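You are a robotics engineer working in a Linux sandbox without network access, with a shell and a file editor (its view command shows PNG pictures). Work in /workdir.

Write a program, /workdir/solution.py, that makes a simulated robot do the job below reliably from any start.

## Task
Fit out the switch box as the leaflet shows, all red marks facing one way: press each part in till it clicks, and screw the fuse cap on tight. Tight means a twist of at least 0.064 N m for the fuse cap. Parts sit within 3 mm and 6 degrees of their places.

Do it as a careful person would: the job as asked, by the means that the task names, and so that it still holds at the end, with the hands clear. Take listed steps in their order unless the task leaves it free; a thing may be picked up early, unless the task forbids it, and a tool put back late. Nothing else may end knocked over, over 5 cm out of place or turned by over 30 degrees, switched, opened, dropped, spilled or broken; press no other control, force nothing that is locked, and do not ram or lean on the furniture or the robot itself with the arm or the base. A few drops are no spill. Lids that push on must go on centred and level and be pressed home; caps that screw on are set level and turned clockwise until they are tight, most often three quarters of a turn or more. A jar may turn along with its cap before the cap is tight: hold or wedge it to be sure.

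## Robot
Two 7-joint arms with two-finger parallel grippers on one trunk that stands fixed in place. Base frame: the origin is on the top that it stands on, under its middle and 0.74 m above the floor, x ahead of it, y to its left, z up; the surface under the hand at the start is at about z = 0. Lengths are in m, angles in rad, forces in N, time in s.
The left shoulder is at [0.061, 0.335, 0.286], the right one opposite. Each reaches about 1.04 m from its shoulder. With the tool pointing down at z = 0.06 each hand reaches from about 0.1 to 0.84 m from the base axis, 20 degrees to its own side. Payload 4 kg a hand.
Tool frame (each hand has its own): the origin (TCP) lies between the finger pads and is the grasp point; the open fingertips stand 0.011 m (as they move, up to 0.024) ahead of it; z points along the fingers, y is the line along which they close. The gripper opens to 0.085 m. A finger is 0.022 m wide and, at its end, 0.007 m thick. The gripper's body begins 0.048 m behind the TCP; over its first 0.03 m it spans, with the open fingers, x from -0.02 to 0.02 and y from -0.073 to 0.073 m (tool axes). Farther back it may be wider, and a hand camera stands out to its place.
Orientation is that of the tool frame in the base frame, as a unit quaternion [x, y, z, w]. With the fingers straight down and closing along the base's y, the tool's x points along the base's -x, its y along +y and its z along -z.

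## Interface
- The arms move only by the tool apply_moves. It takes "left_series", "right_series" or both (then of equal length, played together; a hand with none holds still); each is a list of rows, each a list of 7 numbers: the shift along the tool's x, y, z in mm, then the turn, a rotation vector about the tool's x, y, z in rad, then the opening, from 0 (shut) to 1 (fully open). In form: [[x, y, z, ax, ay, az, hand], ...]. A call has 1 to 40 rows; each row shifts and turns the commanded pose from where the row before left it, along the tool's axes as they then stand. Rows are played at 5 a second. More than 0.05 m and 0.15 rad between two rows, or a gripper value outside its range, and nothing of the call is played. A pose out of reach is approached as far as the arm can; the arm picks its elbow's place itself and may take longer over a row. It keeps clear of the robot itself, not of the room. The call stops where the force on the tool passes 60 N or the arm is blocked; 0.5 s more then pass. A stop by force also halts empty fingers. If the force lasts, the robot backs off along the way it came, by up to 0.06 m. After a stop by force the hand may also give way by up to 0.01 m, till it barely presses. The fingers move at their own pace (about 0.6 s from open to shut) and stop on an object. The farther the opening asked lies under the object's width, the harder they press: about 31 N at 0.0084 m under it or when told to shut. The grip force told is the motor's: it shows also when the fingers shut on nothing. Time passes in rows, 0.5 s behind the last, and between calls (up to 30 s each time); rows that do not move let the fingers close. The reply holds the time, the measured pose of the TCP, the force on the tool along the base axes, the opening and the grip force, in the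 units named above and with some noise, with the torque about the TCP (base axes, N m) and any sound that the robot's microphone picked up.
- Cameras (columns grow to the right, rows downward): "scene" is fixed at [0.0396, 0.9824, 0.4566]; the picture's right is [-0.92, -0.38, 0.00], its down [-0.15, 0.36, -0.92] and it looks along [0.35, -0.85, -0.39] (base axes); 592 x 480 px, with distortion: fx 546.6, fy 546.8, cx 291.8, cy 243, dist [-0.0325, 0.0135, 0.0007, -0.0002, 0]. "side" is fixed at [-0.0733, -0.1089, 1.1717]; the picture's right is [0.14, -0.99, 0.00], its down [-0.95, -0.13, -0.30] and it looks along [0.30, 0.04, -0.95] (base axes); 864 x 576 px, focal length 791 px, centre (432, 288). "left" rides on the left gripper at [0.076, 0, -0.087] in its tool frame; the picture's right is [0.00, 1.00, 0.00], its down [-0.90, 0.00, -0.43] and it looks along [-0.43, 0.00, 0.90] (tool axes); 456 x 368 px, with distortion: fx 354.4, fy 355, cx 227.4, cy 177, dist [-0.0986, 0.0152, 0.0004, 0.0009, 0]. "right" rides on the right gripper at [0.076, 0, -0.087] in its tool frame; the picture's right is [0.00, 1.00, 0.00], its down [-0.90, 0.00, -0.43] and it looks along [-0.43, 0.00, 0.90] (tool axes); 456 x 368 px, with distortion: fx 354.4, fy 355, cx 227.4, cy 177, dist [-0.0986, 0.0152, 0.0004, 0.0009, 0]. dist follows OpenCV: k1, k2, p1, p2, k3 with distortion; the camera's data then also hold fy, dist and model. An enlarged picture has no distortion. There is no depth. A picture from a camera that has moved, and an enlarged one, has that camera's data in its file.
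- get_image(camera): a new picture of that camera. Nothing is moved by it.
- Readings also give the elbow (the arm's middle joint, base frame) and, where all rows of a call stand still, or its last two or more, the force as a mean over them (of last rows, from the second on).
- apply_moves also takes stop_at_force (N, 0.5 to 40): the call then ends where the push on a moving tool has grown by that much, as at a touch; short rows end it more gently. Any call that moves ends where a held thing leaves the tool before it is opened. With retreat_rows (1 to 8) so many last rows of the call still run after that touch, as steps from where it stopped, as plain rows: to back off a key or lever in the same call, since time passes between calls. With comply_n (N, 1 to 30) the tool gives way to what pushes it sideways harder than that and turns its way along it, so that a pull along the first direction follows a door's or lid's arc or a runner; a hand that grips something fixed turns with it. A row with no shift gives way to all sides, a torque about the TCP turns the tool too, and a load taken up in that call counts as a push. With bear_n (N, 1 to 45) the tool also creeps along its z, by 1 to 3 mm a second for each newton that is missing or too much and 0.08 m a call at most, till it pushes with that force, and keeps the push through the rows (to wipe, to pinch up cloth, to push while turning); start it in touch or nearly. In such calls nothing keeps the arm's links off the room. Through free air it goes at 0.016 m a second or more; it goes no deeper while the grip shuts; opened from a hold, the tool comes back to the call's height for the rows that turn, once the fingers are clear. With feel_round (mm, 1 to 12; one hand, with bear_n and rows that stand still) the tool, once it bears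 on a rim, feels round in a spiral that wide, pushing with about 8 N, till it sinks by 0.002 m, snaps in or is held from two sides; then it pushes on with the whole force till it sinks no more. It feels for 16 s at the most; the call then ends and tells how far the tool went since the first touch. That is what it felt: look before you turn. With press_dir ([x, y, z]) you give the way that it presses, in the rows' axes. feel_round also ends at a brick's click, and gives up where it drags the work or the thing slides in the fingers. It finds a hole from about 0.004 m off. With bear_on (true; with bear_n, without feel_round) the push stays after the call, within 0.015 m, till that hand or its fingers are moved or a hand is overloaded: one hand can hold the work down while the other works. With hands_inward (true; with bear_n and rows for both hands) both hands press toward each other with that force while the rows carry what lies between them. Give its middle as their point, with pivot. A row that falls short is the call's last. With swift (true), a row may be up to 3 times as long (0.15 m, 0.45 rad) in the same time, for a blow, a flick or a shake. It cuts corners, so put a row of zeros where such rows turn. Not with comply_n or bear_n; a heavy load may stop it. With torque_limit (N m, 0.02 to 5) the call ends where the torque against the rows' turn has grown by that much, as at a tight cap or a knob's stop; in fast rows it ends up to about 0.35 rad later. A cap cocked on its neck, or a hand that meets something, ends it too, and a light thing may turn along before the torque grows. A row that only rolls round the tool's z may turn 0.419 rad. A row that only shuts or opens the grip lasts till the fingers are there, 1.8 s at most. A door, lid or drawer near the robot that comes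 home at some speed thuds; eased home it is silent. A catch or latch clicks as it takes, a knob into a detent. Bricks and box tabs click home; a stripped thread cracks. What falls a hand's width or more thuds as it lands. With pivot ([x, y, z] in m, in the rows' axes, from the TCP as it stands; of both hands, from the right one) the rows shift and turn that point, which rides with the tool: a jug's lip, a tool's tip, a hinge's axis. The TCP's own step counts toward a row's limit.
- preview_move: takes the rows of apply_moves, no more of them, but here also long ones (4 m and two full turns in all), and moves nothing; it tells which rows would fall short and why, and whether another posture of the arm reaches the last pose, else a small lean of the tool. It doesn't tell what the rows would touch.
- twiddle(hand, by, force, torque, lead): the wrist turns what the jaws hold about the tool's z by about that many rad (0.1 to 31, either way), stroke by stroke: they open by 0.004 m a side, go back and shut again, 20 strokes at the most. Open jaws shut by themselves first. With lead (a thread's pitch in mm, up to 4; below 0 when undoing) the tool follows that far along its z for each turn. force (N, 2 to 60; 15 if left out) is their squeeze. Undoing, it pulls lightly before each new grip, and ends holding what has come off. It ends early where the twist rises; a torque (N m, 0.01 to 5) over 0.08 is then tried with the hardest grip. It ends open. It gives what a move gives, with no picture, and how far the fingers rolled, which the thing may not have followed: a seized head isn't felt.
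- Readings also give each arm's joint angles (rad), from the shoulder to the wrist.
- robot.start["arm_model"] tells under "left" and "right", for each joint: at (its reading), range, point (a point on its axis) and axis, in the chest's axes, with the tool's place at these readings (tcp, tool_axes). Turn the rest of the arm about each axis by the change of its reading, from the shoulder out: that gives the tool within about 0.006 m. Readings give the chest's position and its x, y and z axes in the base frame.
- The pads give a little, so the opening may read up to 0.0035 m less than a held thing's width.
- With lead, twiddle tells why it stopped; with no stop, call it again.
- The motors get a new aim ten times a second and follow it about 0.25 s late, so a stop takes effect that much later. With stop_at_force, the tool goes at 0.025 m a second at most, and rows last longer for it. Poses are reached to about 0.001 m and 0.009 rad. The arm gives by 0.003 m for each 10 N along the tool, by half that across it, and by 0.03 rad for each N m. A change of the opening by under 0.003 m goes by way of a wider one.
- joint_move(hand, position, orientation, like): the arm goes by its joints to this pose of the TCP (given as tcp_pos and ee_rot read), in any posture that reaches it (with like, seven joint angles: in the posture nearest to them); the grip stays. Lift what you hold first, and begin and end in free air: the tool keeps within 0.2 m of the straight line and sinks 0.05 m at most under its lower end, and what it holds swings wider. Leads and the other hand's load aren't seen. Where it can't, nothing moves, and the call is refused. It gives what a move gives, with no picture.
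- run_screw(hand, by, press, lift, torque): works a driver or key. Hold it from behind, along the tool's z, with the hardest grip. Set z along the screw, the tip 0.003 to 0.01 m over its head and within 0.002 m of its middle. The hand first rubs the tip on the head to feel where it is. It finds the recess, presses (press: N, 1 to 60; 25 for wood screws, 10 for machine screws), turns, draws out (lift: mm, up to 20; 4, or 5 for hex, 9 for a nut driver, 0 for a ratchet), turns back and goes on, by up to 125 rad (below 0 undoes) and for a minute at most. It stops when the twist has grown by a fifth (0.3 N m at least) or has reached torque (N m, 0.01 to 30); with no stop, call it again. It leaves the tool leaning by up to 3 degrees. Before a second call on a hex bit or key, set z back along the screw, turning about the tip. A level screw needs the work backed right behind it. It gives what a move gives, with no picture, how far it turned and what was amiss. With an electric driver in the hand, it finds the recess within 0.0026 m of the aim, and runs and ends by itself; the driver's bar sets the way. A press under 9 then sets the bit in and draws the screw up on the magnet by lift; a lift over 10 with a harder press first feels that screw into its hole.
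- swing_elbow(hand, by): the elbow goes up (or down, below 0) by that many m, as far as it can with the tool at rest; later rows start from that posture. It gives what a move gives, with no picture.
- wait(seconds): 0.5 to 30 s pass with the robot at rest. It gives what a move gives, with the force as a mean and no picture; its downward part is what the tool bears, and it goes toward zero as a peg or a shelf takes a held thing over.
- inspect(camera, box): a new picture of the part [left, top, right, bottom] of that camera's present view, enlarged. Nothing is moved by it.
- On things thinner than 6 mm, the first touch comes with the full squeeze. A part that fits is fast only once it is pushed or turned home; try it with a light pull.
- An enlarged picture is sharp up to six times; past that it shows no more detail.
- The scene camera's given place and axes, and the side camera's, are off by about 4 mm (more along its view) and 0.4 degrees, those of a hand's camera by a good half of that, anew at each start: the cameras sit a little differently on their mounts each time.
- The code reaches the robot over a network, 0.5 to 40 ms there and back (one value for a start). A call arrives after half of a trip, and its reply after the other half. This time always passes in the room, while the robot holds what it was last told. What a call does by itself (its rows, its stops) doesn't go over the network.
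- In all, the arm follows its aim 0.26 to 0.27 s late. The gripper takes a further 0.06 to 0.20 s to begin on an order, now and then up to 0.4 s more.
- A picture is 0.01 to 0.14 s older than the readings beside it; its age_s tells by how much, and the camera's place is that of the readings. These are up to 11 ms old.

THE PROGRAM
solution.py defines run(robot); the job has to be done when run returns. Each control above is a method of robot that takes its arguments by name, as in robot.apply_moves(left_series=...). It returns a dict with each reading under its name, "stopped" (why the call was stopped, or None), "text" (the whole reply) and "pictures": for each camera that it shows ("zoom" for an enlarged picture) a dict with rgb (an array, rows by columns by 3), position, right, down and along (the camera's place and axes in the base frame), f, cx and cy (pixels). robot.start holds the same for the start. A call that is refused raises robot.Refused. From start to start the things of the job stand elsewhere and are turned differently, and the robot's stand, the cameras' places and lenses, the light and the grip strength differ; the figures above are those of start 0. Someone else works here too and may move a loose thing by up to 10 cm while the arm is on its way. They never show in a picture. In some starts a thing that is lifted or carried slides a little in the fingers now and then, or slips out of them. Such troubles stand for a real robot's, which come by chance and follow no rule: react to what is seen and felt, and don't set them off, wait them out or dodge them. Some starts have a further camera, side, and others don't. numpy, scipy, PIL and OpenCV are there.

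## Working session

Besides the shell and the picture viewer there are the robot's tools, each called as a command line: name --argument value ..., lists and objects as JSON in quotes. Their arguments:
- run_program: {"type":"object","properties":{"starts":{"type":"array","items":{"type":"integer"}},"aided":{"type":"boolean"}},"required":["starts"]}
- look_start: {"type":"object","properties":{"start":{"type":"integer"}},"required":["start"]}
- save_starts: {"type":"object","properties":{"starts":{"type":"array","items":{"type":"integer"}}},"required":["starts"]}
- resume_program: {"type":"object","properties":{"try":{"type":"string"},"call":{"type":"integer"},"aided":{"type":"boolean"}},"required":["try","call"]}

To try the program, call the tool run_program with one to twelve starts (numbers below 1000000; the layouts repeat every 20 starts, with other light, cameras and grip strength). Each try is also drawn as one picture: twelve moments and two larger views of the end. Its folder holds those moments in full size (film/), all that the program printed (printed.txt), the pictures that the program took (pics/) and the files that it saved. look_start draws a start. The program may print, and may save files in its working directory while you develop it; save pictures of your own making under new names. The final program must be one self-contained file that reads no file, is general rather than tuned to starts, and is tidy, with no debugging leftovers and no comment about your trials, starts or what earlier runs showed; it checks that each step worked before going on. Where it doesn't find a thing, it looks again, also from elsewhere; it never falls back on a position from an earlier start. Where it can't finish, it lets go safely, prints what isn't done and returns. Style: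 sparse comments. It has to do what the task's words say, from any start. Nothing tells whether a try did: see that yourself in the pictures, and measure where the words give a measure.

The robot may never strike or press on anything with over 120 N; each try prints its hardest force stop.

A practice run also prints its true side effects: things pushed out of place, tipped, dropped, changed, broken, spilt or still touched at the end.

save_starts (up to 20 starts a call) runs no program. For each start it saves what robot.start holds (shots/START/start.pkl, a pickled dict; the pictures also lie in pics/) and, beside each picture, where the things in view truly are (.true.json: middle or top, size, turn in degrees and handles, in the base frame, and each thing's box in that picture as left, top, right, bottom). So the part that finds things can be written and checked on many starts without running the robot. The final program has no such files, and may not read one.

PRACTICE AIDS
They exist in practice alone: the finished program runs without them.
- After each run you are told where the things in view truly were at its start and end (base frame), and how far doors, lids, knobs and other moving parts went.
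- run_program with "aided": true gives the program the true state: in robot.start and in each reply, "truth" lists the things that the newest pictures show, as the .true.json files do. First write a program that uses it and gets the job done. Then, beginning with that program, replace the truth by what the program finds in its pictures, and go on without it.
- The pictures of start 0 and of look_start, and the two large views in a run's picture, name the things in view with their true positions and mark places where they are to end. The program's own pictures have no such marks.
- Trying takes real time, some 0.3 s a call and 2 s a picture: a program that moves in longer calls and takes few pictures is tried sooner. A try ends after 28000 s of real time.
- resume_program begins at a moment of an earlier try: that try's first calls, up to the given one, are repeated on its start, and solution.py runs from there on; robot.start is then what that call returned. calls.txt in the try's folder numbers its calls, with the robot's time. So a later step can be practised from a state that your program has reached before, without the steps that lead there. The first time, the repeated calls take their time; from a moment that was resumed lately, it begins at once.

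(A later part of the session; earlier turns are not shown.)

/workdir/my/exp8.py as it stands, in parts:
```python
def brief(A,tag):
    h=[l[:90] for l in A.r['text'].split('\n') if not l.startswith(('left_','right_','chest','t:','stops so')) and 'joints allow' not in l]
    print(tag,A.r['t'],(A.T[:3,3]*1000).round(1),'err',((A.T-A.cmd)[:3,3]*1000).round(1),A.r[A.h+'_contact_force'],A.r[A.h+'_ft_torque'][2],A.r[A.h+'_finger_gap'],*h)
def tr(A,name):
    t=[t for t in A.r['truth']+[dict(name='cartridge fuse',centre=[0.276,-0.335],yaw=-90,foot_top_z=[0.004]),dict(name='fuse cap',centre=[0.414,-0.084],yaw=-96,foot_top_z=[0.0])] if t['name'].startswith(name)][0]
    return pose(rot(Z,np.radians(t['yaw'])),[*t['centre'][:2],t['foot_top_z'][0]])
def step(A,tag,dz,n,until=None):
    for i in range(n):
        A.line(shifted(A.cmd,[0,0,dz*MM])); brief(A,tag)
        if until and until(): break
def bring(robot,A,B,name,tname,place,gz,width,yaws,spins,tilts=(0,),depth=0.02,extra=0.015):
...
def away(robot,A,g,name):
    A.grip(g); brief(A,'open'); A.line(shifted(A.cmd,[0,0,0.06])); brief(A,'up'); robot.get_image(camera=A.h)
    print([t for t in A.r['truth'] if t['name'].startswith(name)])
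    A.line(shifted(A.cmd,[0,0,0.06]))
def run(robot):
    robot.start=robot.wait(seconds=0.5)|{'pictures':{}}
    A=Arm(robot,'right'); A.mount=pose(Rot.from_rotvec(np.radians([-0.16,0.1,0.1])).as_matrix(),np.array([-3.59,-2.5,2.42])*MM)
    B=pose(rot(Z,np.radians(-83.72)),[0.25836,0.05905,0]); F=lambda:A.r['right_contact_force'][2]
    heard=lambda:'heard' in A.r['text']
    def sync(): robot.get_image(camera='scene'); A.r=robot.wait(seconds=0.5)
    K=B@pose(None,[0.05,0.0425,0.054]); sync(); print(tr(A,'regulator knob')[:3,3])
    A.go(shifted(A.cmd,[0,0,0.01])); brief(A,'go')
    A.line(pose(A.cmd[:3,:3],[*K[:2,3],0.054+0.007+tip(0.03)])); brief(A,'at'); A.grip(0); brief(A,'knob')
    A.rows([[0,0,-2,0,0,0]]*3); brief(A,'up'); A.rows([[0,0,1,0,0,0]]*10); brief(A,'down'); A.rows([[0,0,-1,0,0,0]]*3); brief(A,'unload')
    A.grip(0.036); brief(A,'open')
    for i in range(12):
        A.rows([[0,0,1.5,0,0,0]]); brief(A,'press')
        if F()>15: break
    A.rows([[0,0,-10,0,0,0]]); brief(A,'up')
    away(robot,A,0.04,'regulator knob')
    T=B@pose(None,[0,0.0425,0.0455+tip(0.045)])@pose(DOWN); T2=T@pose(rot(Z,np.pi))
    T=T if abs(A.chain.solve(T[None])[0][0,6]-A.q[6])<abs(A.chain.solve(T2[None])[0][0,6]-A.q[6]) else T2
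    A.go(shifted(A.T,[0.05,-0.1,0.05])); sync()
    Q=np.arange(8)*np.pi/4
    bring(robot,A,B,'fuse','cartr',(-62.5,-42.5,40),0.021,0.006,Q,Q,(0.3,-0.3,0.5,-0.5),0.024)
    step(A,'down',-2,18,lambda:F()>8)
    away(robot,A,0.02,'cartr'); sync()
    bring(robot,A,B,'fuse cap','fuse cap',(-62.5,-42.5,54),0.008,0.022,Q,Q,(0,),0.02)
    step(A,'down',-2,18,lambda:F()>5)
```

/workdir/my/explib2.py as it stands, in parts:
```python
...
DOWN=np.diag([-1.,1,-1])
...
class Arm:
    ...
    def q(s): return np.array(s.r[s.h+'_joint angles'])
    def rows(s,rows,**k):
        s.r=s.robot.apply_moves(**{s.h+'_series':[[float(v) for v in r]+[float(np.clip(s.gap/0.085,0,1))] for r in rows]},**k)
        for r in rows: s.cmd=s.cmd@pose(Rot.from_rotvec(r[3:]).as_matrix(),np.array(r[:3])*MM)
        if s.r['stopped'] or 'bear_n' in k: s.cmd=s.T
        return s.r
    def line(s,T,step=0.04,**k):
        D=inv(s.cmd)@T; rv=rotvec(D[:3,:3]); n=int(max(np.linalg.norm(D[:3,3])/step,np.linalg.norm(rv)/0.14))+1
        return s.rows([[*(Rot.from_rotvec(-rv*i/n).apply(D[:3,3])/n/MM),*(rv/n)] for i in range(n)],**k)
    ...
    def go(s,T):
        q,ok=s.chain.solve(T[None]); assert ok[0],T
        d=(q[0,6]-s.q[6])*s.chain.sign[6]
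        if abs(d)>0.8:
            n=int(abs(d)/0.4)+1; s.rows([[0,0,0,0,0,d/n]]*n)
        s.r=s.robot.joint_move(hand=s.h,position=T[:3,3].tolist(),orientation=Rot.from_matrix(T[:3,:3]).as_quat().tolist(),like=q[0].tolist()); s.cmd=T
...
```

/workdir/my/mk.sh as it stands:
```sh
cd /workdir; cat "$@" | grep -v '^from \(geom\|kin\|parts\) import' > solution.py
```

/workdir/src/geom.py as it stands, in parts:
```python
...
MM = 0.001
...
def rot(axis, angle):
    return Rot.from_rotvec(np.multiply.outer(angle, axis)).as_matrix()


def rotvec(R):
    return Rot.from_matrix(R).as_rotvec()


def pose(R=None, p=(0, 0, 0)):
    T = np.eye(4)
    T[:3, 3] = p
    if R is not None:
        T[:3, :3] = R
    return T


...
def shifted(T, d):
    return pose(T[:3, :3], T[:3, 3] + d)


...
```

```bash
cd /workdir
tail -1 runs/015_start9/calls.txt; python3 - <<'E'
s=open('my/exp8.py').read()
s=s[:s.index('def run')]+'''def run(robot):
    robot.start=robot.wait(seconds=0.5)|{'pictures':{}}
    A=Arm(robot,'right'); A.mount=pose(Rot.from_rotvec(np.radians([-0.16,0.1,0.1])).as_matrix(),np.array([-3.59,-2.5,2.42])*MM)
    B=pose(rot(Z,np.radians(-83.72)),[0.2580,0.05905,0]); F=lambda:A.r['right_contact_force'][2]; A.gap=0
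    heard=lambda:'heard' in A.r['text']
    def sync(): robot.get_image(camera='scene'); A.r=robot.wait(seconds=0.5)
    def cap(): print([(t['name'][:8],t['centre'],t['yaw'],t['tilt']) for t in A.r['truth'] if 'fuse' in t['name']])
    sync(); brief(A,'start'); cap()
    for i in range(12):
        A.rows([[0,0,0,0,0,0.12]]*3+[[0]*6]*2); brief(A,'turn'); cap()
        if abs(A.r['right_ft_torque'][2])>0.12 or abs(A.q[6])>2.6: break
    for i in range(3):
        A.r=robot.twiddle(hand='right',by=6.3,force=15,torque=0.075,lead=2); A.cmd=A.T; brief(A,'twiddle'); print([l for l in A.r['text'].split('\\n') if not l.startswith(('left_','right_','chest'))]); cap()
        if A.r['stopped']: break
    away(robot,A,0.04,'fuse cap'); sync()
    Q=np.arange(4)*np.pi/2
    bring(robot,A,B,'adaptor','three-pin ad',(0,42.5,38),0.028,0.042,Q[::2],(0,),(0,0.3,-0.3),0.02)
    step(A,'down',-2,18,lambda:F()>10 or heard())
    away(robot,A,0.052,'three-pin ad'); sync()
    bring(robot,A,B,'night lamp','plug-in',(0,-42.5,38),0.022,0.034,Q[::2],Q[::2],(0,0.3,-0.3),0.02)
    step(A,'down',-2,18,lambda:F()>10 or heard())
    away(robot,A,0.052,'plug-in'); sync()
'''
s=s.replace("dict(name='fuse cap',","dict(name='three-pin adaptor',centre=[0.574,-0.317],yaw=156,foot_top_z=[0.0]),dict(name='plug-in',centre=[0.301,-0.386],yaw=85,foot_top_z=[0.004]),dict(name='fuse cap',")
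open('my/exp10.py','w').write(s)
E
bash my/mk.sh src/geom.py src/kin.py src/parts.py my/explib2.py my/exp10.py
```

```text
326 408.8 s apply_moves
```

resume_program --try "015_start9" --call 326 --aided true

```text
start 9: the program ran to its end; ended at 557 s after 82 calls; force stops 0; side effects: none; picture: runs/016_start9/film.png
truly, at the start (base frame, m): cartridge fuse middle [0.276, -0.335, 0.02], turned -90.0 degrees; switch box middle [0.266, 0.061, 0.021], turned -84.0 degrees; pilot lamp module middle [0.437, 0.136, 0.017], turned -156.0 degrees; narrow switch module middle [0.251, 0.479, 0.021], turned 91.0 degrees; three-pin socket module middle [0.435, 0.318, 0.019], turned 120.0 degrees; fan regulator module middle [0.389, 0.423, 0.025], turned -89.0 degrees; fuse holder module middle [0.465, -0.015, 0.018], turned 113.0 degrees; narrow switch module middle [0.23, 0.407, 0.021], turned 177.0 degrees; two-pin socket module middle [0.454, 0.43, 0.019], turned -169.0 degrees; wide switch module middle [0.31, 0.26, 0.021], turned -96.0 degrees; trim frame middle [0.386, -0.23, 0.016], turned -90.0 degrees; trim frame middle [0.471, -0.23, 0.016], turned -90.0 degrees; regulator knob middle [0.447, -0.467, 0.009], turned -141.0 degrees; fuse cap middle [0.414, -0.084, 0.01], turned -96.0 degrees; three-pin adaptor middle [0.574, -0.317, 0.024], turned 156.0 degrees; plug-in night lamp middle [0.301, -0.386, 0.035], turned 85.0 degrees
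truly, at the end (base frame, m): cartridge fuse middle [0.225, 0.155, 0.045], turned 98.0 degrees; switch box middle [0.267, 0.06, 0.021], turned -84.0 degrees; pilot lamp module middle [0.294, 0.126, 0.041], turned -83.0 degrees; narrow switch module middle [0.251, 0.479, 0.021], turned 91.0 degrees; three-pin socket module middle [0.3, 0.064, 0.039], turned -84.0 degrees; fan regulator module middle [0.306, 0.014, 0.045], turned -84.0 degrees; fuse holder module middle [0.21, 0.117, 0.042], turned -84.0 degrees; narrow switch module middle [0.23, 0.407, 0.021], turned 177.0 degrees; two-pin socket module middle [0.217, 0.055, 0.039], turned -84.0 degrees; wide switch module middle [0.386, 0.282, 0.021], turned -98.0 degrees; trim frame middle [0.3, 0.064, 0.047], turned -84.0 degrees; trim frame middle [0.216, 0.055, 0.047], turned -84.0 degrees; regulator knob middle [0.306, 0.014, 0.063], turned -81.0 degrees; fuse cap middle [0.21, 0.117, 0.065], turned -75.0 degrees; three-pin adaptor middle [0.3, 0.064, 0.063], turned -84.0 degrees; plug-in night lamp middle [0.217, 0.055, 0.073], turned -84.0 degrees
d: snap
open 520.2 [300.4  62.7  90.9] err [-0.1 -0.3  4.2] [-0.8, -0.4, 0.0] 0.01 0.052
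up 521.2 [300.4  64.1 144.8] err [-0.1  1.1 -1.9] [-0.3, 0.2, -0.8] -0.01 0.052
[{'name': 'three-pin adaptor', 'centre': [0.3, 0.064, 0.063], 'size': [0.04, 0.042, 0.048], 'yaw': -84.0, 'tilt': 0, 'foot_top_z': [0.039, 0.087]}]
night lamp tilt 0
go 531.1 [ 301.3 -386.1  169.6] err [ 0.3 -0.1  0.2] [-0.2, -0.5, -1.0] 0.01 0.0489
pre 532.1 [ 300.5 -386.7  119.2] err [-0.5 -0.7 -0.2] [-0.6, 0.6, 0.7] 0.01 0.0489
night lamp (array([ 301.04, -386.45,    3.99]), array([84.81,  0.  , -0.  ])) (np.float64(0.8946714295610321), np.float64(221.07897429201557))
near 533.1 [ 300.6 -387.    64.9] err [-0.4 -0.5  0.6] [0.1, -0.2, 0.3] -0.02 0.0489
at 534.3 [ 299.8 -387.2   51.4] err [-1.2 -0.7  2.1] [0.0, 0.0, -0.2] 0.01 0.0489
grip 535.4 [ 299.8 -387.3   51.6] err [-1.2 -0.8  2.3] [0.2, 0.0, -0.5] 0.02 0.034
lift 536.8 [ 301.8 -383.8  190.3] err [0.8 2.7 1. ] [-0.4, 0.6, -1.0] -0.03 0.034
go 543.7 [217.   55.8 186.3] err [0.2 0.3 0.7] [0.4, 0.1, 0.5] 0.02 0.034
pre 544.5 [214.2  54.8 145.9] err [-2.6 -0.7  0.3] [0.2, 0.9, -0.7] -0.02 0.034
in hand (array([ 2.22,  0.19, -0.42]), array([-0.33, -0.06, -0.33])) (np.float64(0.860591690296425), np.float64(209.73403141344275))
over 545.3 [215.1  56.5 107.2] err [-1.5 -1.1  1.2] [0.1, -0.3, -0.8] -0.01 0.034
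goal z 0.08602784031426602
down 546.0 [214.8  56.5 104.5] err [-1.8 -1.1  0.5] [0.1, 0.0, -0.1] 0.01 0.034
down 546.8 [215.8  56.8 102.1] err [-0.8 -0.8  0.1] [-0.5, 0.5, -1.1] -0.01 0.034
down 547.5 [216.2  56.7 100. ] err [-0.4 -0.9 -0. ] [0.4, 0.9, -0.7] 0.02 0.034
down 548.3 [216.1  56.6  98.5] err [-0.5 -1.   0.5] [-1.2, 1.0, 1.7] -0.03 0.034
down 549.1 [215.9  57.2  96.1] err [-0.7 -0.4  0.1] [-0.6, -1.9, 3.2] -0.03 0.034
down 549.8 [215.9  57.   95. ] err [-0.7 -0.6  1. ] [-0.1, -0.2, 2.6] -0.01 0.034
down 550.6 [216.   57.1  93.1] err [-0.6 -0.5  1.1] [0.0, 0.4, 1.2] -0.01 0.034
down 551.3 [216.1  57.4  92.1] err [-0.5 -0.2  2.1] [-0.1, -0.3, 5.0] -0.06 0.034
down 552.1 [216.   57.4  91.3] err [-0.6 -0.2  3.3] [-1.9, -1.3, 6.6] -0.09 0.034
down 552.9 [216.2  57.6  90.1] err [-0.4 -0.   4.1] [-1.5, -0.6, 10.4] -0.15 0.034
open 554.3 [216.2  57.5  89.9] err [-0.4 -0.1  3.9] [0.1, -0.1, 0.2] -0.03 0.0518
up 555.3 [214.9  55.7 145.3] err [-1.7 -1.9 -0.7] [0.5, 0.0, -0.9] -0.01 0.0518
[{'name': 'plug-in night lamp', 'centre': [0.217, 0.055, 0.073], 'size': [0.04, 0.034, 0.061], 'yaw': -84.0, 'tilt': 0, 'foot_top_z': [0.042, 0.104]}]
```

```bash
cd /workdir && cut -c1-400 runs/016_start9/printed.txt | sed 's/np.float64//g; s/array//g' | head -50
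```

```text
start 411.3 [210.3 115.2  89.2] err [0. 0. 0.] [1.3, -2.5, 5.8] 0.0 0.0221
[('cartridg', [0.225, 0.155, 0.045], 98.0, 90), ('fuse hol', [0.21, 0.117, 0.042], -84.0, 1), ('fuse cap', [0.21, 0.118, 0.067], -84.0, 1)]
turn 412.8 [209.5 115.   88.9] err [-0.8 -0.2 -0.3] [1.5, 0.3, 4.3] 0.01 0.0221
[('cartridg', [0.225, 0.155, 0.045], 98.0, 90), ('fuse hol', [0.21, 0.117, 0.042], -84.0, 1), ('fuse cap', [0.21, 0.117, 0.067], -105.0, 1)]
turn 414.4 [208.9 115.2  88.9] err [-1.4  0.  -0.3] [-0.7, 0.2, 4.9] 0.0 0.0221
[('cartridg', [0.225, 0.155, 0.045], 98.0, 90), ('fuse hol', [0.21, 0.117, 0.042], -84.0, 0), ('fuse cap', [0.21, 0.117, 0.067], -125.0, 0)]
turn 415.9 [208.1 115.7  88.6] err [-2.2  0.5 -0.6] [-0.6, -1.1, 3.8] 0.02 0.0221
[('cartridg', [0.225, 0.155, 0.045], 98.0, 90), ('fuse hol', [0.21, 0.117, 0.042], -84.0, 0), ('fuse cap', [0.21, 0.117, 0.067], -146.0, 0)]
turn 417.5 [208.1 116.4  88.5] err [-2.2  1.2 -0.7] [-2.3, 0.3, 3.9] -0.01 0.0221
[('cartridg', [0.225, 0.155, 0.045], 98.0, 90), ('fuse hol', [0.21, 0.117, 0.042], -84.0, 0), ('fuse cap', [0.21, 0.117, 0.067], -166.0, 0)]
turn 419.0 [208.1 116.9  88.4] err [-2.2  1.7 -0.8] [-1.4, 4.0, 3.3] 0.02 0.0221
[('cartridg', [0.225, 0.155, 0.045], 98.0, 90), ('fuse hol', [0.21, 0.117, 0.042], -84.0, 0), ('fuse cap', [0.21, 0.117, 0.067], 173.0, 0)]
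turn 420.6 [208.2 117.7  88.5] err [-2.1  2.5 -0.7] [-0.3, 7.3, 1.1] 0.04 0.0221
[('cartridg', [0.225, 0.155, 0.045], 98.0, 90), ('fuse hol', [0.21, 0.117, 0.042], -84.0, 1), ('fuse cap', [0.21, 0.117, 0.067], 152.0, 0)]
turn 422.2 [208.7 118.1  88.4] err [-1.6  2.9 -0.8] [-0.6, 7.6, 2.4] -0.04 0.0221
[('cartridg', [0.225, 0.155, 0.045], 98.0, 90), ('fuse hol', [0.21, 0.117, 0.042], -84.0, 1), ('fuse cap', [0.21, 0.117, 0.067], 132.0, 1)]
turn 423.7 [209.4 118.7  88.4] err [-0.9  3.5 -0.8] [0.6, 8.1, 1.5] 0.02 0.0221
[('cartridg', [0.225, 0.155, 0.045], 98.0, 90), ('fuse hol', [0.21, 0.117, 0.042], -84.0, 1), ('fuse cap', [0.21, 0.117, 0.067], 111.0, 1)]
turn 425.3 [210.2 118.5  88.5] err [-0.1  3.3 -0.7] [0.6, 6.0, 1.8] 0.0 0.0221
[('cartridg', [0.225, 0.155, 0.045], 98.0, 90), ('fuse hol', [0.21, 0.117, 0.042], -84.0, 1), ('fuse cap', [0.21, 0.116, 0.067], 90.0, 1)]
turn 426.8 [210.9 118.3  88.2] err [ 0.6  3.1 -1. ] [3.2, 4.9, 1.5] 0.0 0.0221
[('cartridg', [0.225, 0.155, 0.045], 98.0, 90), ('fuse hol', [0.21, 0.117, 0.042], -84.0, 1), ('fuse cap', [0.21, 0.116, 0.067], 70.0, 1)]
turn 428.4 [211.5 117.8  88.4] err [ 1.2  2.6 -0.8] [2.0, 4.9, 4.0] 0.0 0.0221
[('cartridg', [0.225, 0.155, 0.045], 98.0, 90), ('fuse hol', [0.21, 0.117, 0.042], -84.0, 1), ('fuse cap', [0.21, 0.116, 0.067], 49.0, 1)]
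twiddle 472.2 [210.7 116.9  87.1] err [0. 0. 0.] [0.4, 0.3, 0.2] -0.01 0.0329 fingers rolled: 6.301 strokes: 4
['t: 472.2', 'stops so far: 1', 'fingers rolled: 6.301', 'strokes: 4']
[('cartridg', [0.225, 0.155, 0.045], 98.0, 90), ('fuse hol', [0.21, 0.117, 0.042], -84.0, 1), ('fuse cap', [0.21, 0.117, 0.065], 48.0, 1)]
twiddle 487.9 [210.5 117.   86.9] err [0. 0. 0.] [0.6, -0.3, 0.1] -0.01 0.0329 fingers rolled: 1.972 strokes: 3 stopped: the twist at the wrist rose to the torque asked for
['t: 487.9', 'stops so far: 1', 'fingers rolled: 1.972', 'strokes: 3', 'stopped: the twist at the wrist rose to the torque asked for']
[('cartridg', [0.225, 0.155, 0.045], 98.0, 90), ('fuse hol', [0.21, 0.117, 0.042], -84.0, 1), ('fuse cap', [0.21, 0.117, 0.065], -75.0, 1)]
open 488.8 [210.5 116.9  86.8] err [ 0.  -0.1 -0.1] [0.0, 0.3, -0.1] -0.02 0.0399
up 489.9 [211.4 118.1 150.5] err [0.9 1.1 3.6] [0.0, 0.7, 0.6] -0.02 0.0399
[{'name': 'fuse cap', 'centre': [0.21, 0.117, 0.065], 'size': [0.022, 0.022, 0.02], 'yaw': -75.0, 'tilt': 1, 'foot_top_z': [0.054, 0.075]}]
adaptor tilt 0
go 496.1 [ 574.  -317.3  170.6] err [ 0.  -0.3  0.3] [-0.1, -0.5, -0.5] 0.01 0.0566
pre 497.1 [ 575.8 -314.6  119.6] err [ 1.8  2.4 -0.7] [0.7, 0.0, 0.0] 0.03 0.0566
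adaptor (([ 574.55, -317.4 ,   -0.07]), ([156.46,   0.  ,  -0.  ])) ((0.866184346562741), (227.32548615377524))
near 498.1 [ 573.7 -315.3   66.6] err [-0.9  2.1  1.3] [-0.3, -1.2, 0.6] 0.01 0.0566
at 499.2 [ 573.6 -314.9   50.8] err [-1.   2.5  0.5] [0.2, 0.1, -0.1] -0.01 0.0566
grip 500.9 [ 573.6 -315.    52.3] err [-1.   2.4  2. ] [-0.4, 0.4, 1.8] -0.01 0.042
lift 502.3 [ 575.1 -316.9  190.9] err [0.5 0.5 0.6] [0.8, 0.3, -0.8] 0.02 0.042
go 508.1 [298.6  62.1 190.6] err [-0.   0.4  0.2] [-0.2, -0.2, -0.4] 0.01 0.042
pre 508.8 [297.6  60.2 149.9] err [-1.  -1.5 -0.5] [0.0, 0.0, -0.7] 0.02 0.042
in hand (([ 1.15, -1.8 , -0.34]), ([ 0.12, -0.06, -0.17])) ((0.6308358004768213), (230.01225266307915))
over 509.8 [300.2  61.9 110.1] err [-0.3 -1.1 -0.6] [0.5, -0.4, -0.6] -0.01 0.042
goal z 0.09070538430282274
down 510.5 [299.7  63.2 108.1] err [-0.8  0.2 -0.6] [-0.8, 0.1, -0.3] 0.01 0.042
down 511.3 [300.8  62.1 105.8] err [ 0.3 -0.9 -0.9] [-0.4, -0.9, -0.4] -0.01 0.042
down 512.0 [300.7  62.2 104.8] err [ 0.2 -0.8  0.1] [-0.3, 1.6, -1.2] -0.02 0.042
down 512.8 [300.6  62.6 103.2] err [ 0.1 -0.4  0.5] [-1.6, 1.3, 1.4] -0.06 0.042
```

```bash
cd /workdir && cut -c1-200 runs/016_start9/printed.txt | sed -n 51,60p; grep -n twiddle runs/016_start9/calls.txt
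python3 - <<'E'
s=open('my/exp8.py').read()
s=s[:s.index('def run')]+'''def run(robot):
    robot.start=robot.wait(seconds=0.5)|{'pictures':{}}
    A=Arm(robot,'right'); F=lambda:A.r['right_contact_force'][2]
    def cap(): return [(t['centre'][2],t['yaw'],t['tilt']) for t in A.r['truth'] if 'fuse cap' in t['name'] or 'holder' in t['name']]
    robot.get_image(camera='scene'); print(A.q)
    A.gap=0.033; A.rows([[0]*6]*5); brief(A,'start'); A.gap=0; A.rows([[0]*6]*8); brief(A,'shut'); print(cap())
    for i in range(40):
        A.rows([[0,0,0,0,0,0.02]]+[[0]*6]*4); brief(A,'turn'); print('   ',cap(),A.q[6])
        if 'crack' in A.r['text']: break
'''
open('my/exp11.py','w').write(s)
E
bash my/mk.sh src/geom.py src/kin.py src/parts.py my/explib2.py my/exp11.py
```

```text
down 513.5 [300.5  62.6 101. ] err [ 0.  -0.4  0.3] [-1.3, -0.2, 3.6] -0.07 0.042
down 514.3 [300.3  62.9 100.4] err [-0.2 -0.1  1.7] [-1.3, -0.5, 3.6] -0.08 0.042
down 515.0 [300.4  62.7  98.3] err [-0.1 -0.3  1.6] [-1.0, -0.1, 2.2] -0.04 0.042
down 515.8 [300.7  62.7  97.1] err [ 0.2 -0.3  2.4] [0.1, 0.4, 3.4] -0.08 0.042
down 516.6 [300.5  62.9  96.2] err [ 0.  -0.1  3.5] [-1.4, -0.1, 6.1] -0.13 0.042
down 517.3 [300.3  62.6  95.1] err [-0.2 -0.4  4.4] [-1.9, -0.6, 8.5] -0.12 0.042
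down 518.1 [300.4  62.6  93. ] err [-0.1 -0.4  4.3] [-1.6, -0.7, 8.5] -0.13 0.042
down 518.8 [300.4  62.8  91.1] err [-0.1 -0.2  4.4] [-1.6, -0.6, 7.3] -0.12 0.042 heard: snap
open 520.2 [300.4  62.7  90.9] err [-0.1 -0.3  4.2] [-0.8, -0.4, 0.0] 0.01 0.052
up 521.2 [300.4  64.1 144.8] err [-0.1  1.1 -1.9] [-0.3, 0.2, -0.8] -0.01 0.052
341:341 472.2 s twiddle
342:342 487.9 s twiddle
```

resume_program --try "016_start9" --call 342 --aided true

```text
start 9: the program ran to its end; ended at 558 s after 44 calls; force stops 0; side effects: sb fuse cap is still touched; picture: runs/017_start9/film.png
truly, at the start (base frame, m): cartridge fuse middle [0.276, -0.335, 0.02], turned -90.0 degrees; switch box middle [0.266, 0.061, 0.021], turned -84.0 degrees; pilot lamp module middle [0.437, 0.136, 0.017], turned -156.0 degrees; narrow switch module middle [0.251, 0.479, 0.021], turned 91.0 degrees; three-pin socket module middle [0.435, 0.318, 0.019], turned 120.0 degrees; fan regulator module middle [0.389, 0.423, 0.025], turned -89.0 degrees; fuse holder module middle [0.465, -0.015, 0.018], turned 113.0 degrees; narrow switch module middle [0.23, 0.407, 0.021], turned 177.0 degrees; two-pin socket module middle [0.454, 0.43, 0.019], turned -169.0 degrees; wide switch module middle [0.31, 0.26, 0.021], turned -96.0 degrees; trim frame middle [0.386, -0.23, 0.016], turned -90.0 degrees; trim frame middle [0.471, -0.23, 0.016], turned -90.0 degrees; regulator knob middle [0.447, -0.467, 0.009], turned -141.0 degrees; fuse cap middle [0.414, -0.084, 0.01], turned -96.0 degrees; three-pin adaptor middle [0.574, -0.317, 0.024], turned 156.0 degrees; plug-in night lamp middle [0.301, -0.386, 0.035], turned 85.0 degrees
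truly, at the end (base frame, m): cartridge fuse middle [0.225, 0.155, 0.045], turned 98.0 degrees; switch box middle [0.267, 0.06, 0.021], turned -84.0 degrees; pilot lamp module middle [0.294, 0.126, 0.041], turned -83.0 degrees; narrow switch module middle [0.251, 0.479, 0.021], turned 91.0 degrees; three-pin socket module middle [0.3, 0.064, 0.039], turned -84.0 degrees; fan regulator module middle [0.306, 0.014, 0.045], turned -84.0 degrees; fuse holder module middle [0.21, 0.117, 0.043], turned -84.0 degrees; narrow switch module middle [0.23, 0.407, 0.021], turned 177.0 degrees; two-pin socket module middle [0.217, 0.055, 0.039], turned -84.0 degrees; wide switch module middle [0.386, 0.282, 0.021], turned -98.0 degrees; trim frame middle [0.3, 0.064, 0.047], turned -84.0 degrees; trim frame middle [0.216, 0.055, 0.047], turned -84.0 degrees; regulator knob middle [0.306, 0.014, 0.063], turned -81.0 degrees; fuse cap middle [0.21, 0.117, 0.065], turned -85.0 degrees; three-pin adaptor middle [0.574, -0.317, 0.024], turned 156.0 degrees; plug-in night lamp middle [0.301, -0.386, 0.035], turned 85.0 degrees
1)] -1.724
turn 528.6 [210.6 116.4  86.4] err [ 0.1 -0.3  0.2] [-0.1, -1.2, 0.0] 0.21 0.021
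    [(0.043, -84.0, 1), (0.065, -85.0, 1)] -1.738
turn 530.2 [210.6 116.4  86.4] err [ 0.1 -0.3  0.2] [-0.3, 0.2, -0.8] 0.24 0.021
    [(0.043, -84.0, 1), (0.065, -85.0, 1)] -1.752
turn 531.8 [210.4 116.5  86.4] err [-0.1 -0.2  0.2] [-1.4, -0.7, 2.7] 0.28 0.021
    [(0.043, -84.0, 1), (0.065, -85.0, 1)] -1.766
turn 533.3 [210.3 116.7  86.4] err [-0.2  0.   0.2] [0.1, 0.0, -0.6] 0.32 0.021
    [(0.043, -84.0, 1), (0.065, -85.0, 1)] -1.787
turn 534.9 [210.4 116.7  86.4] err [-0.1  0.   0.2] [-1.3, 3.4, 2.6] 0.27 0.0215
    [(0.043, -85.0, 1), (0.065, -85.0, 1)] -1.799
turn 536.4 [210.4 116.6  86.4] err [-0.1 -0.1  0.2] [0.4, -0.3, 1.3] 0.35 0.0215
    [(0.043, -85.0, 1), (0.065, -85.0, 1)] -1.812
turn 538.0 [210.3 116.8  86.4] err [-0.2  0.1  0.2] [0.0, -2.3, 0.7] 0.41 0.0215
    [(0.043, -85.0, 1), (0.065, -86.0, 1)] -1.833
turn 540.3 [210.2 116.9  86.4] err [-0.3  0.2  0.2] [-0.3, 0.9, -0.5] 0.33 0.0215
    [(0.043, -85.0, 1), (0.065, -86.0, 1)] -1.845
turn 541.9 [210.3 116.6  86.4] err [-0.2 -0.1  0.2] [-0.9, 2.7, -0.7] 0.36 0.0215
    [(0.043, -85.0, 1), (0.065, -86.0, 1)] -1.859
turn 543.4 [210.4 116.5  86.4] err [-0.1 -0.2  0.2] [-0.2, -0.7, 0.0] 0.31 0.0215
    [(0.043, -85.0, 1), (0.065, -86.0, 1)] -1.876
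turn 545.0 [210.3 116.3  86.4] err [-0.2 -0.4  0.2] [0.6, 1.9, -0.3] 0.3 0.0222
    [(0.043, -85.0, 1), (0.065, -85.0, 1)] -1.894
turn 546.5 [210.5 116.5  86.4] err [ 0.  -0.2  0.2] [0.9, 0.9, 0.5] 0.34 0.0222
    [(0.043, -85.0, 1), (0.065, -85.0, 1)] -1.909
turn 548.1 [210.5 116.5  86.5] err [ 0.  -0.2  0.3] [0.6, -0.5, 1.3] 0.31 0.0222
    [(0.043, -85.0, 1), (0.065, -85.0, 1)] -1.929
turn 549.6 [210.3 116.5  86.5] err [-0.2 -0.2  0.3] [2.1, 0.9, 0.2] 0.27 0.0222
    [(0.043, -85.0, 1), (0.065, -85.0, 1)] -1.944
turn 551.2 [210.2 116.4  86.5] err [-0.3 -0.3  0.3] [0.4, 1.8, 0.6] 0.26 0.0222
    [(0.043, -85.0, 1), (0.065, -85.0, 1)] -1.957
turn 552.8 [210.5 116.2  86.5] err [ 0.  -0.5  0.3] [-1.0, 3.1, -0.2] 0.25 0.0222
    [(0.043, -84.0, 1), (0.065, -85.0, 1)] -1.976
turn 554.3 [210.7 116.3  86.6] err [ 0.2 -0.4  0.4] [-0.6, 0.6, 0.1] 0.21 0.0222
    [(0.043, -84.0, 1), (0.065, -85.0, 0)] -1.997
turn 555.9 [210.6 116.4  86.5] err [ 0.1 -0.3  0.3] [-0.3, -0.8, 2.8] 0.22 0.0222
    [(0.043, -84.0, 1), (0.065, -85.0, 1)] -2.011
turn 558.2 [210.7 116.5  86.5] err [ 0.2 -0.2  0.3] [0.6, -2.1, 2.3] 0.16 0.0222
    [(0.043, -84.0, 1), (0.065, -85.0, 1)] -2.028
```

```bash
cd /workdir && cut -c1-200 runs/017_start9/printed.txt | paste - - | awk 'NR<18' | cut -c1-220
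```

```text
[ 1.33  0.65  0.13  1.72 -0.11  0.79 -1.4 ]	start 490.5 [210.5 116.7  86.2] err [0. 0. 0.] [0.2, 0.1, -0.1] -0.02 0.0328
shut 492.9 [210.5 116.8  86.2] err [0.  0.1 0. ] [0.2, 0.1, -0.1] 0.01 0.0217	[(0.042, -84.0, 1), (0.065, -75.0, 1)]
turn 494.4 [210.5 116.7  86.2] err [0. 0. 0.] [0.8, 0.0, -0.4] 0.11 0.0217	    [(0.042, -84.0, 1), (0.065, -76.0, 1)] -1.405
turn 496.0 [210.4 116.7  86.2] err [-0.1  0.   0. ] [3.2, 1.1, -0.5] 0.13 0.0217	    [(0.042, -84.0, 1), (0.065, -77.0, 1)] -1.421
turn 497.6 [210.4 116.7  86.2] err [-0.1  0.   0. ] [0.4, 1.1, -1.0] 0.11 0.0217	    [(0.042, -84.0, 1), (0.065, -78.0, 1)] -1.438
turn 499.9 [210.4 116.7  86.2] err [-0.1  0.   0. ] [1.7, 1.5, -3.2] 0.09 0.0217	    [(0.042, -84.0, 1), (0.065, -79.0, 1)] -1.45
turn 501.4 [210.3 116.9  86.2] err [-0.2  0.2  0. ] [2.1, -1.6, -2.4] 0.11 0.0217	    [(0.042, -84.0, 1), (0.065, -80.0, 1)] -1.473
turn 503.0 [210.3 116.8  86.3] err [-0.2  0.1  0.1] [1.2, -1.1, -3.0] 0.1 0.0217	    [(0.043, -84.0, 1), (0.065, -82.0, 1)] -1.489
turn 504.5 [210.3 116.8  86.3] err [-0.2  0.1  0.1] [0.2, -0.2, -0.4] 0.13 0.0217	    [(0.043, -84.0, 1), (0.065, -83.0, 1)] -1.503
turn 506.1 [210.5 116.9  86.4] err [0.  0.2 0.2] [-2.4, -0.7, -0.1] 0.12 0.0217	    [(0.043, -84.0, 1), (0.065, -84.0, 1)] -1.515
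turn 507.6 [210.5 116.8  86.4] err [0.  0.1 0.2] [0.1, 0.4, 0.1] 0.23 0.0217	    [(0.043, -84.0, 1), (0.065, -85.0, 1)] -1.532
turn 509.2 [210.6 116.7  86.4] err [0.1 0.  0.2] [1.0, 0.3, -0.7] 0.19 0.0217	    [(0.043, -84.0, 1), (0.065, -85.0, 1)] -1.548
turn 510.8 [210.5 116.8  86.4] err [0.  0.1 0.2] [-0.3, 0.7, 0.4] 0.24 0.0217	    [(0.043, -84.0, 1), (0.065, -85.0, 1)] -1.562
turn 512.3 [210.6 116.7  86.4] err [0.1 0.  0.2] [1.6, -0.2, 0.4] 0.22 0.0217	    [(0.043, -84.0, 1), (0.065, -85.0, 1)] -1.578
turn 513.9 [210.6 116.5  86.4] err [ 0.1 -0.2  0.2] [-1.0, 2.9, -0.5] 0.23 0.0217	    [(0.043, -84.0, 1), (0.065, -85.0, 1)] -1.592
turn 516.2 [210.8 116.4  86.4] err [ 0.3 -0.3  0.2] [0.4, -0.2, 0.5] 0.15 0.0217	    [(0.043, -84.0, 1), (0.065, -85.0, 1)] -1.607
turn 517.8 [210.6 116.5  86.4] err [ 0.1 -0.2  0.2] [0.0, 0.2, 3.4] 0.16 0.0217	    [(0.043, -84.0, 1), (0.065, -85.0, 1)] -1.623
```

```bash
cd /workdir
cat > my/exp12.py <<'E'
def run(robot):
    A=Arm(robot,'left'); rng=np.random.default_rng(int(A.q[0]*1000)%1000); L={}
    def rec(tag,T): L.setdefault(tag,[]).append(np.r_[(A.T-T)[:3,3]*1000,np.degrees(rotvec(A.T[:3,:3]@T[:3,:3].T))])
    for i in range(5):
        T=pose(rot(Z,rng.uniform(-1,1))@DOWN,[rng.uniform(0.3,0.4),rng.uniform(0.0,0.3),0.2]); U=shifted(T,[0,0,0.06])
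        A.go(U); rec('go',U); A.line(T); rec('fast',T); A.rows([[0]*6]*3); rec('hold',T)
        A.line(shifted(A.cmd,(T-A.T)[:3,3])); rec('corr1',T); A.line(shifted(A.cmd,(T-A.T)[:3,3]*0.6)); rec('corr2',T)
        A.go(U); A.line(T,step=0.008); rec('slow',T)
        A.go(U); t=A.r['t']; A.go(T); rec('joint',T); A.rows([[0]*6]*3); rec('jointhold',T); V=shifted(T,[0,0,-0.01]); A.line(V,stop_at_force=10); rec('j+10',V); A.go(V); rec('j again',V)
        A.go(U); A.line(T,stop_at_force=10); rec('guard',T)
    for k,v in L.items(): print(k,np.sqrt((np.array(v)**2).mean(0)),np.abs(v)[:,:3].max().round(1))
E
bash my/mk.sh src/geom.py src/kin.py src/parts.py my/explib2.py my/exp12.py
```

```text
(no output)
```

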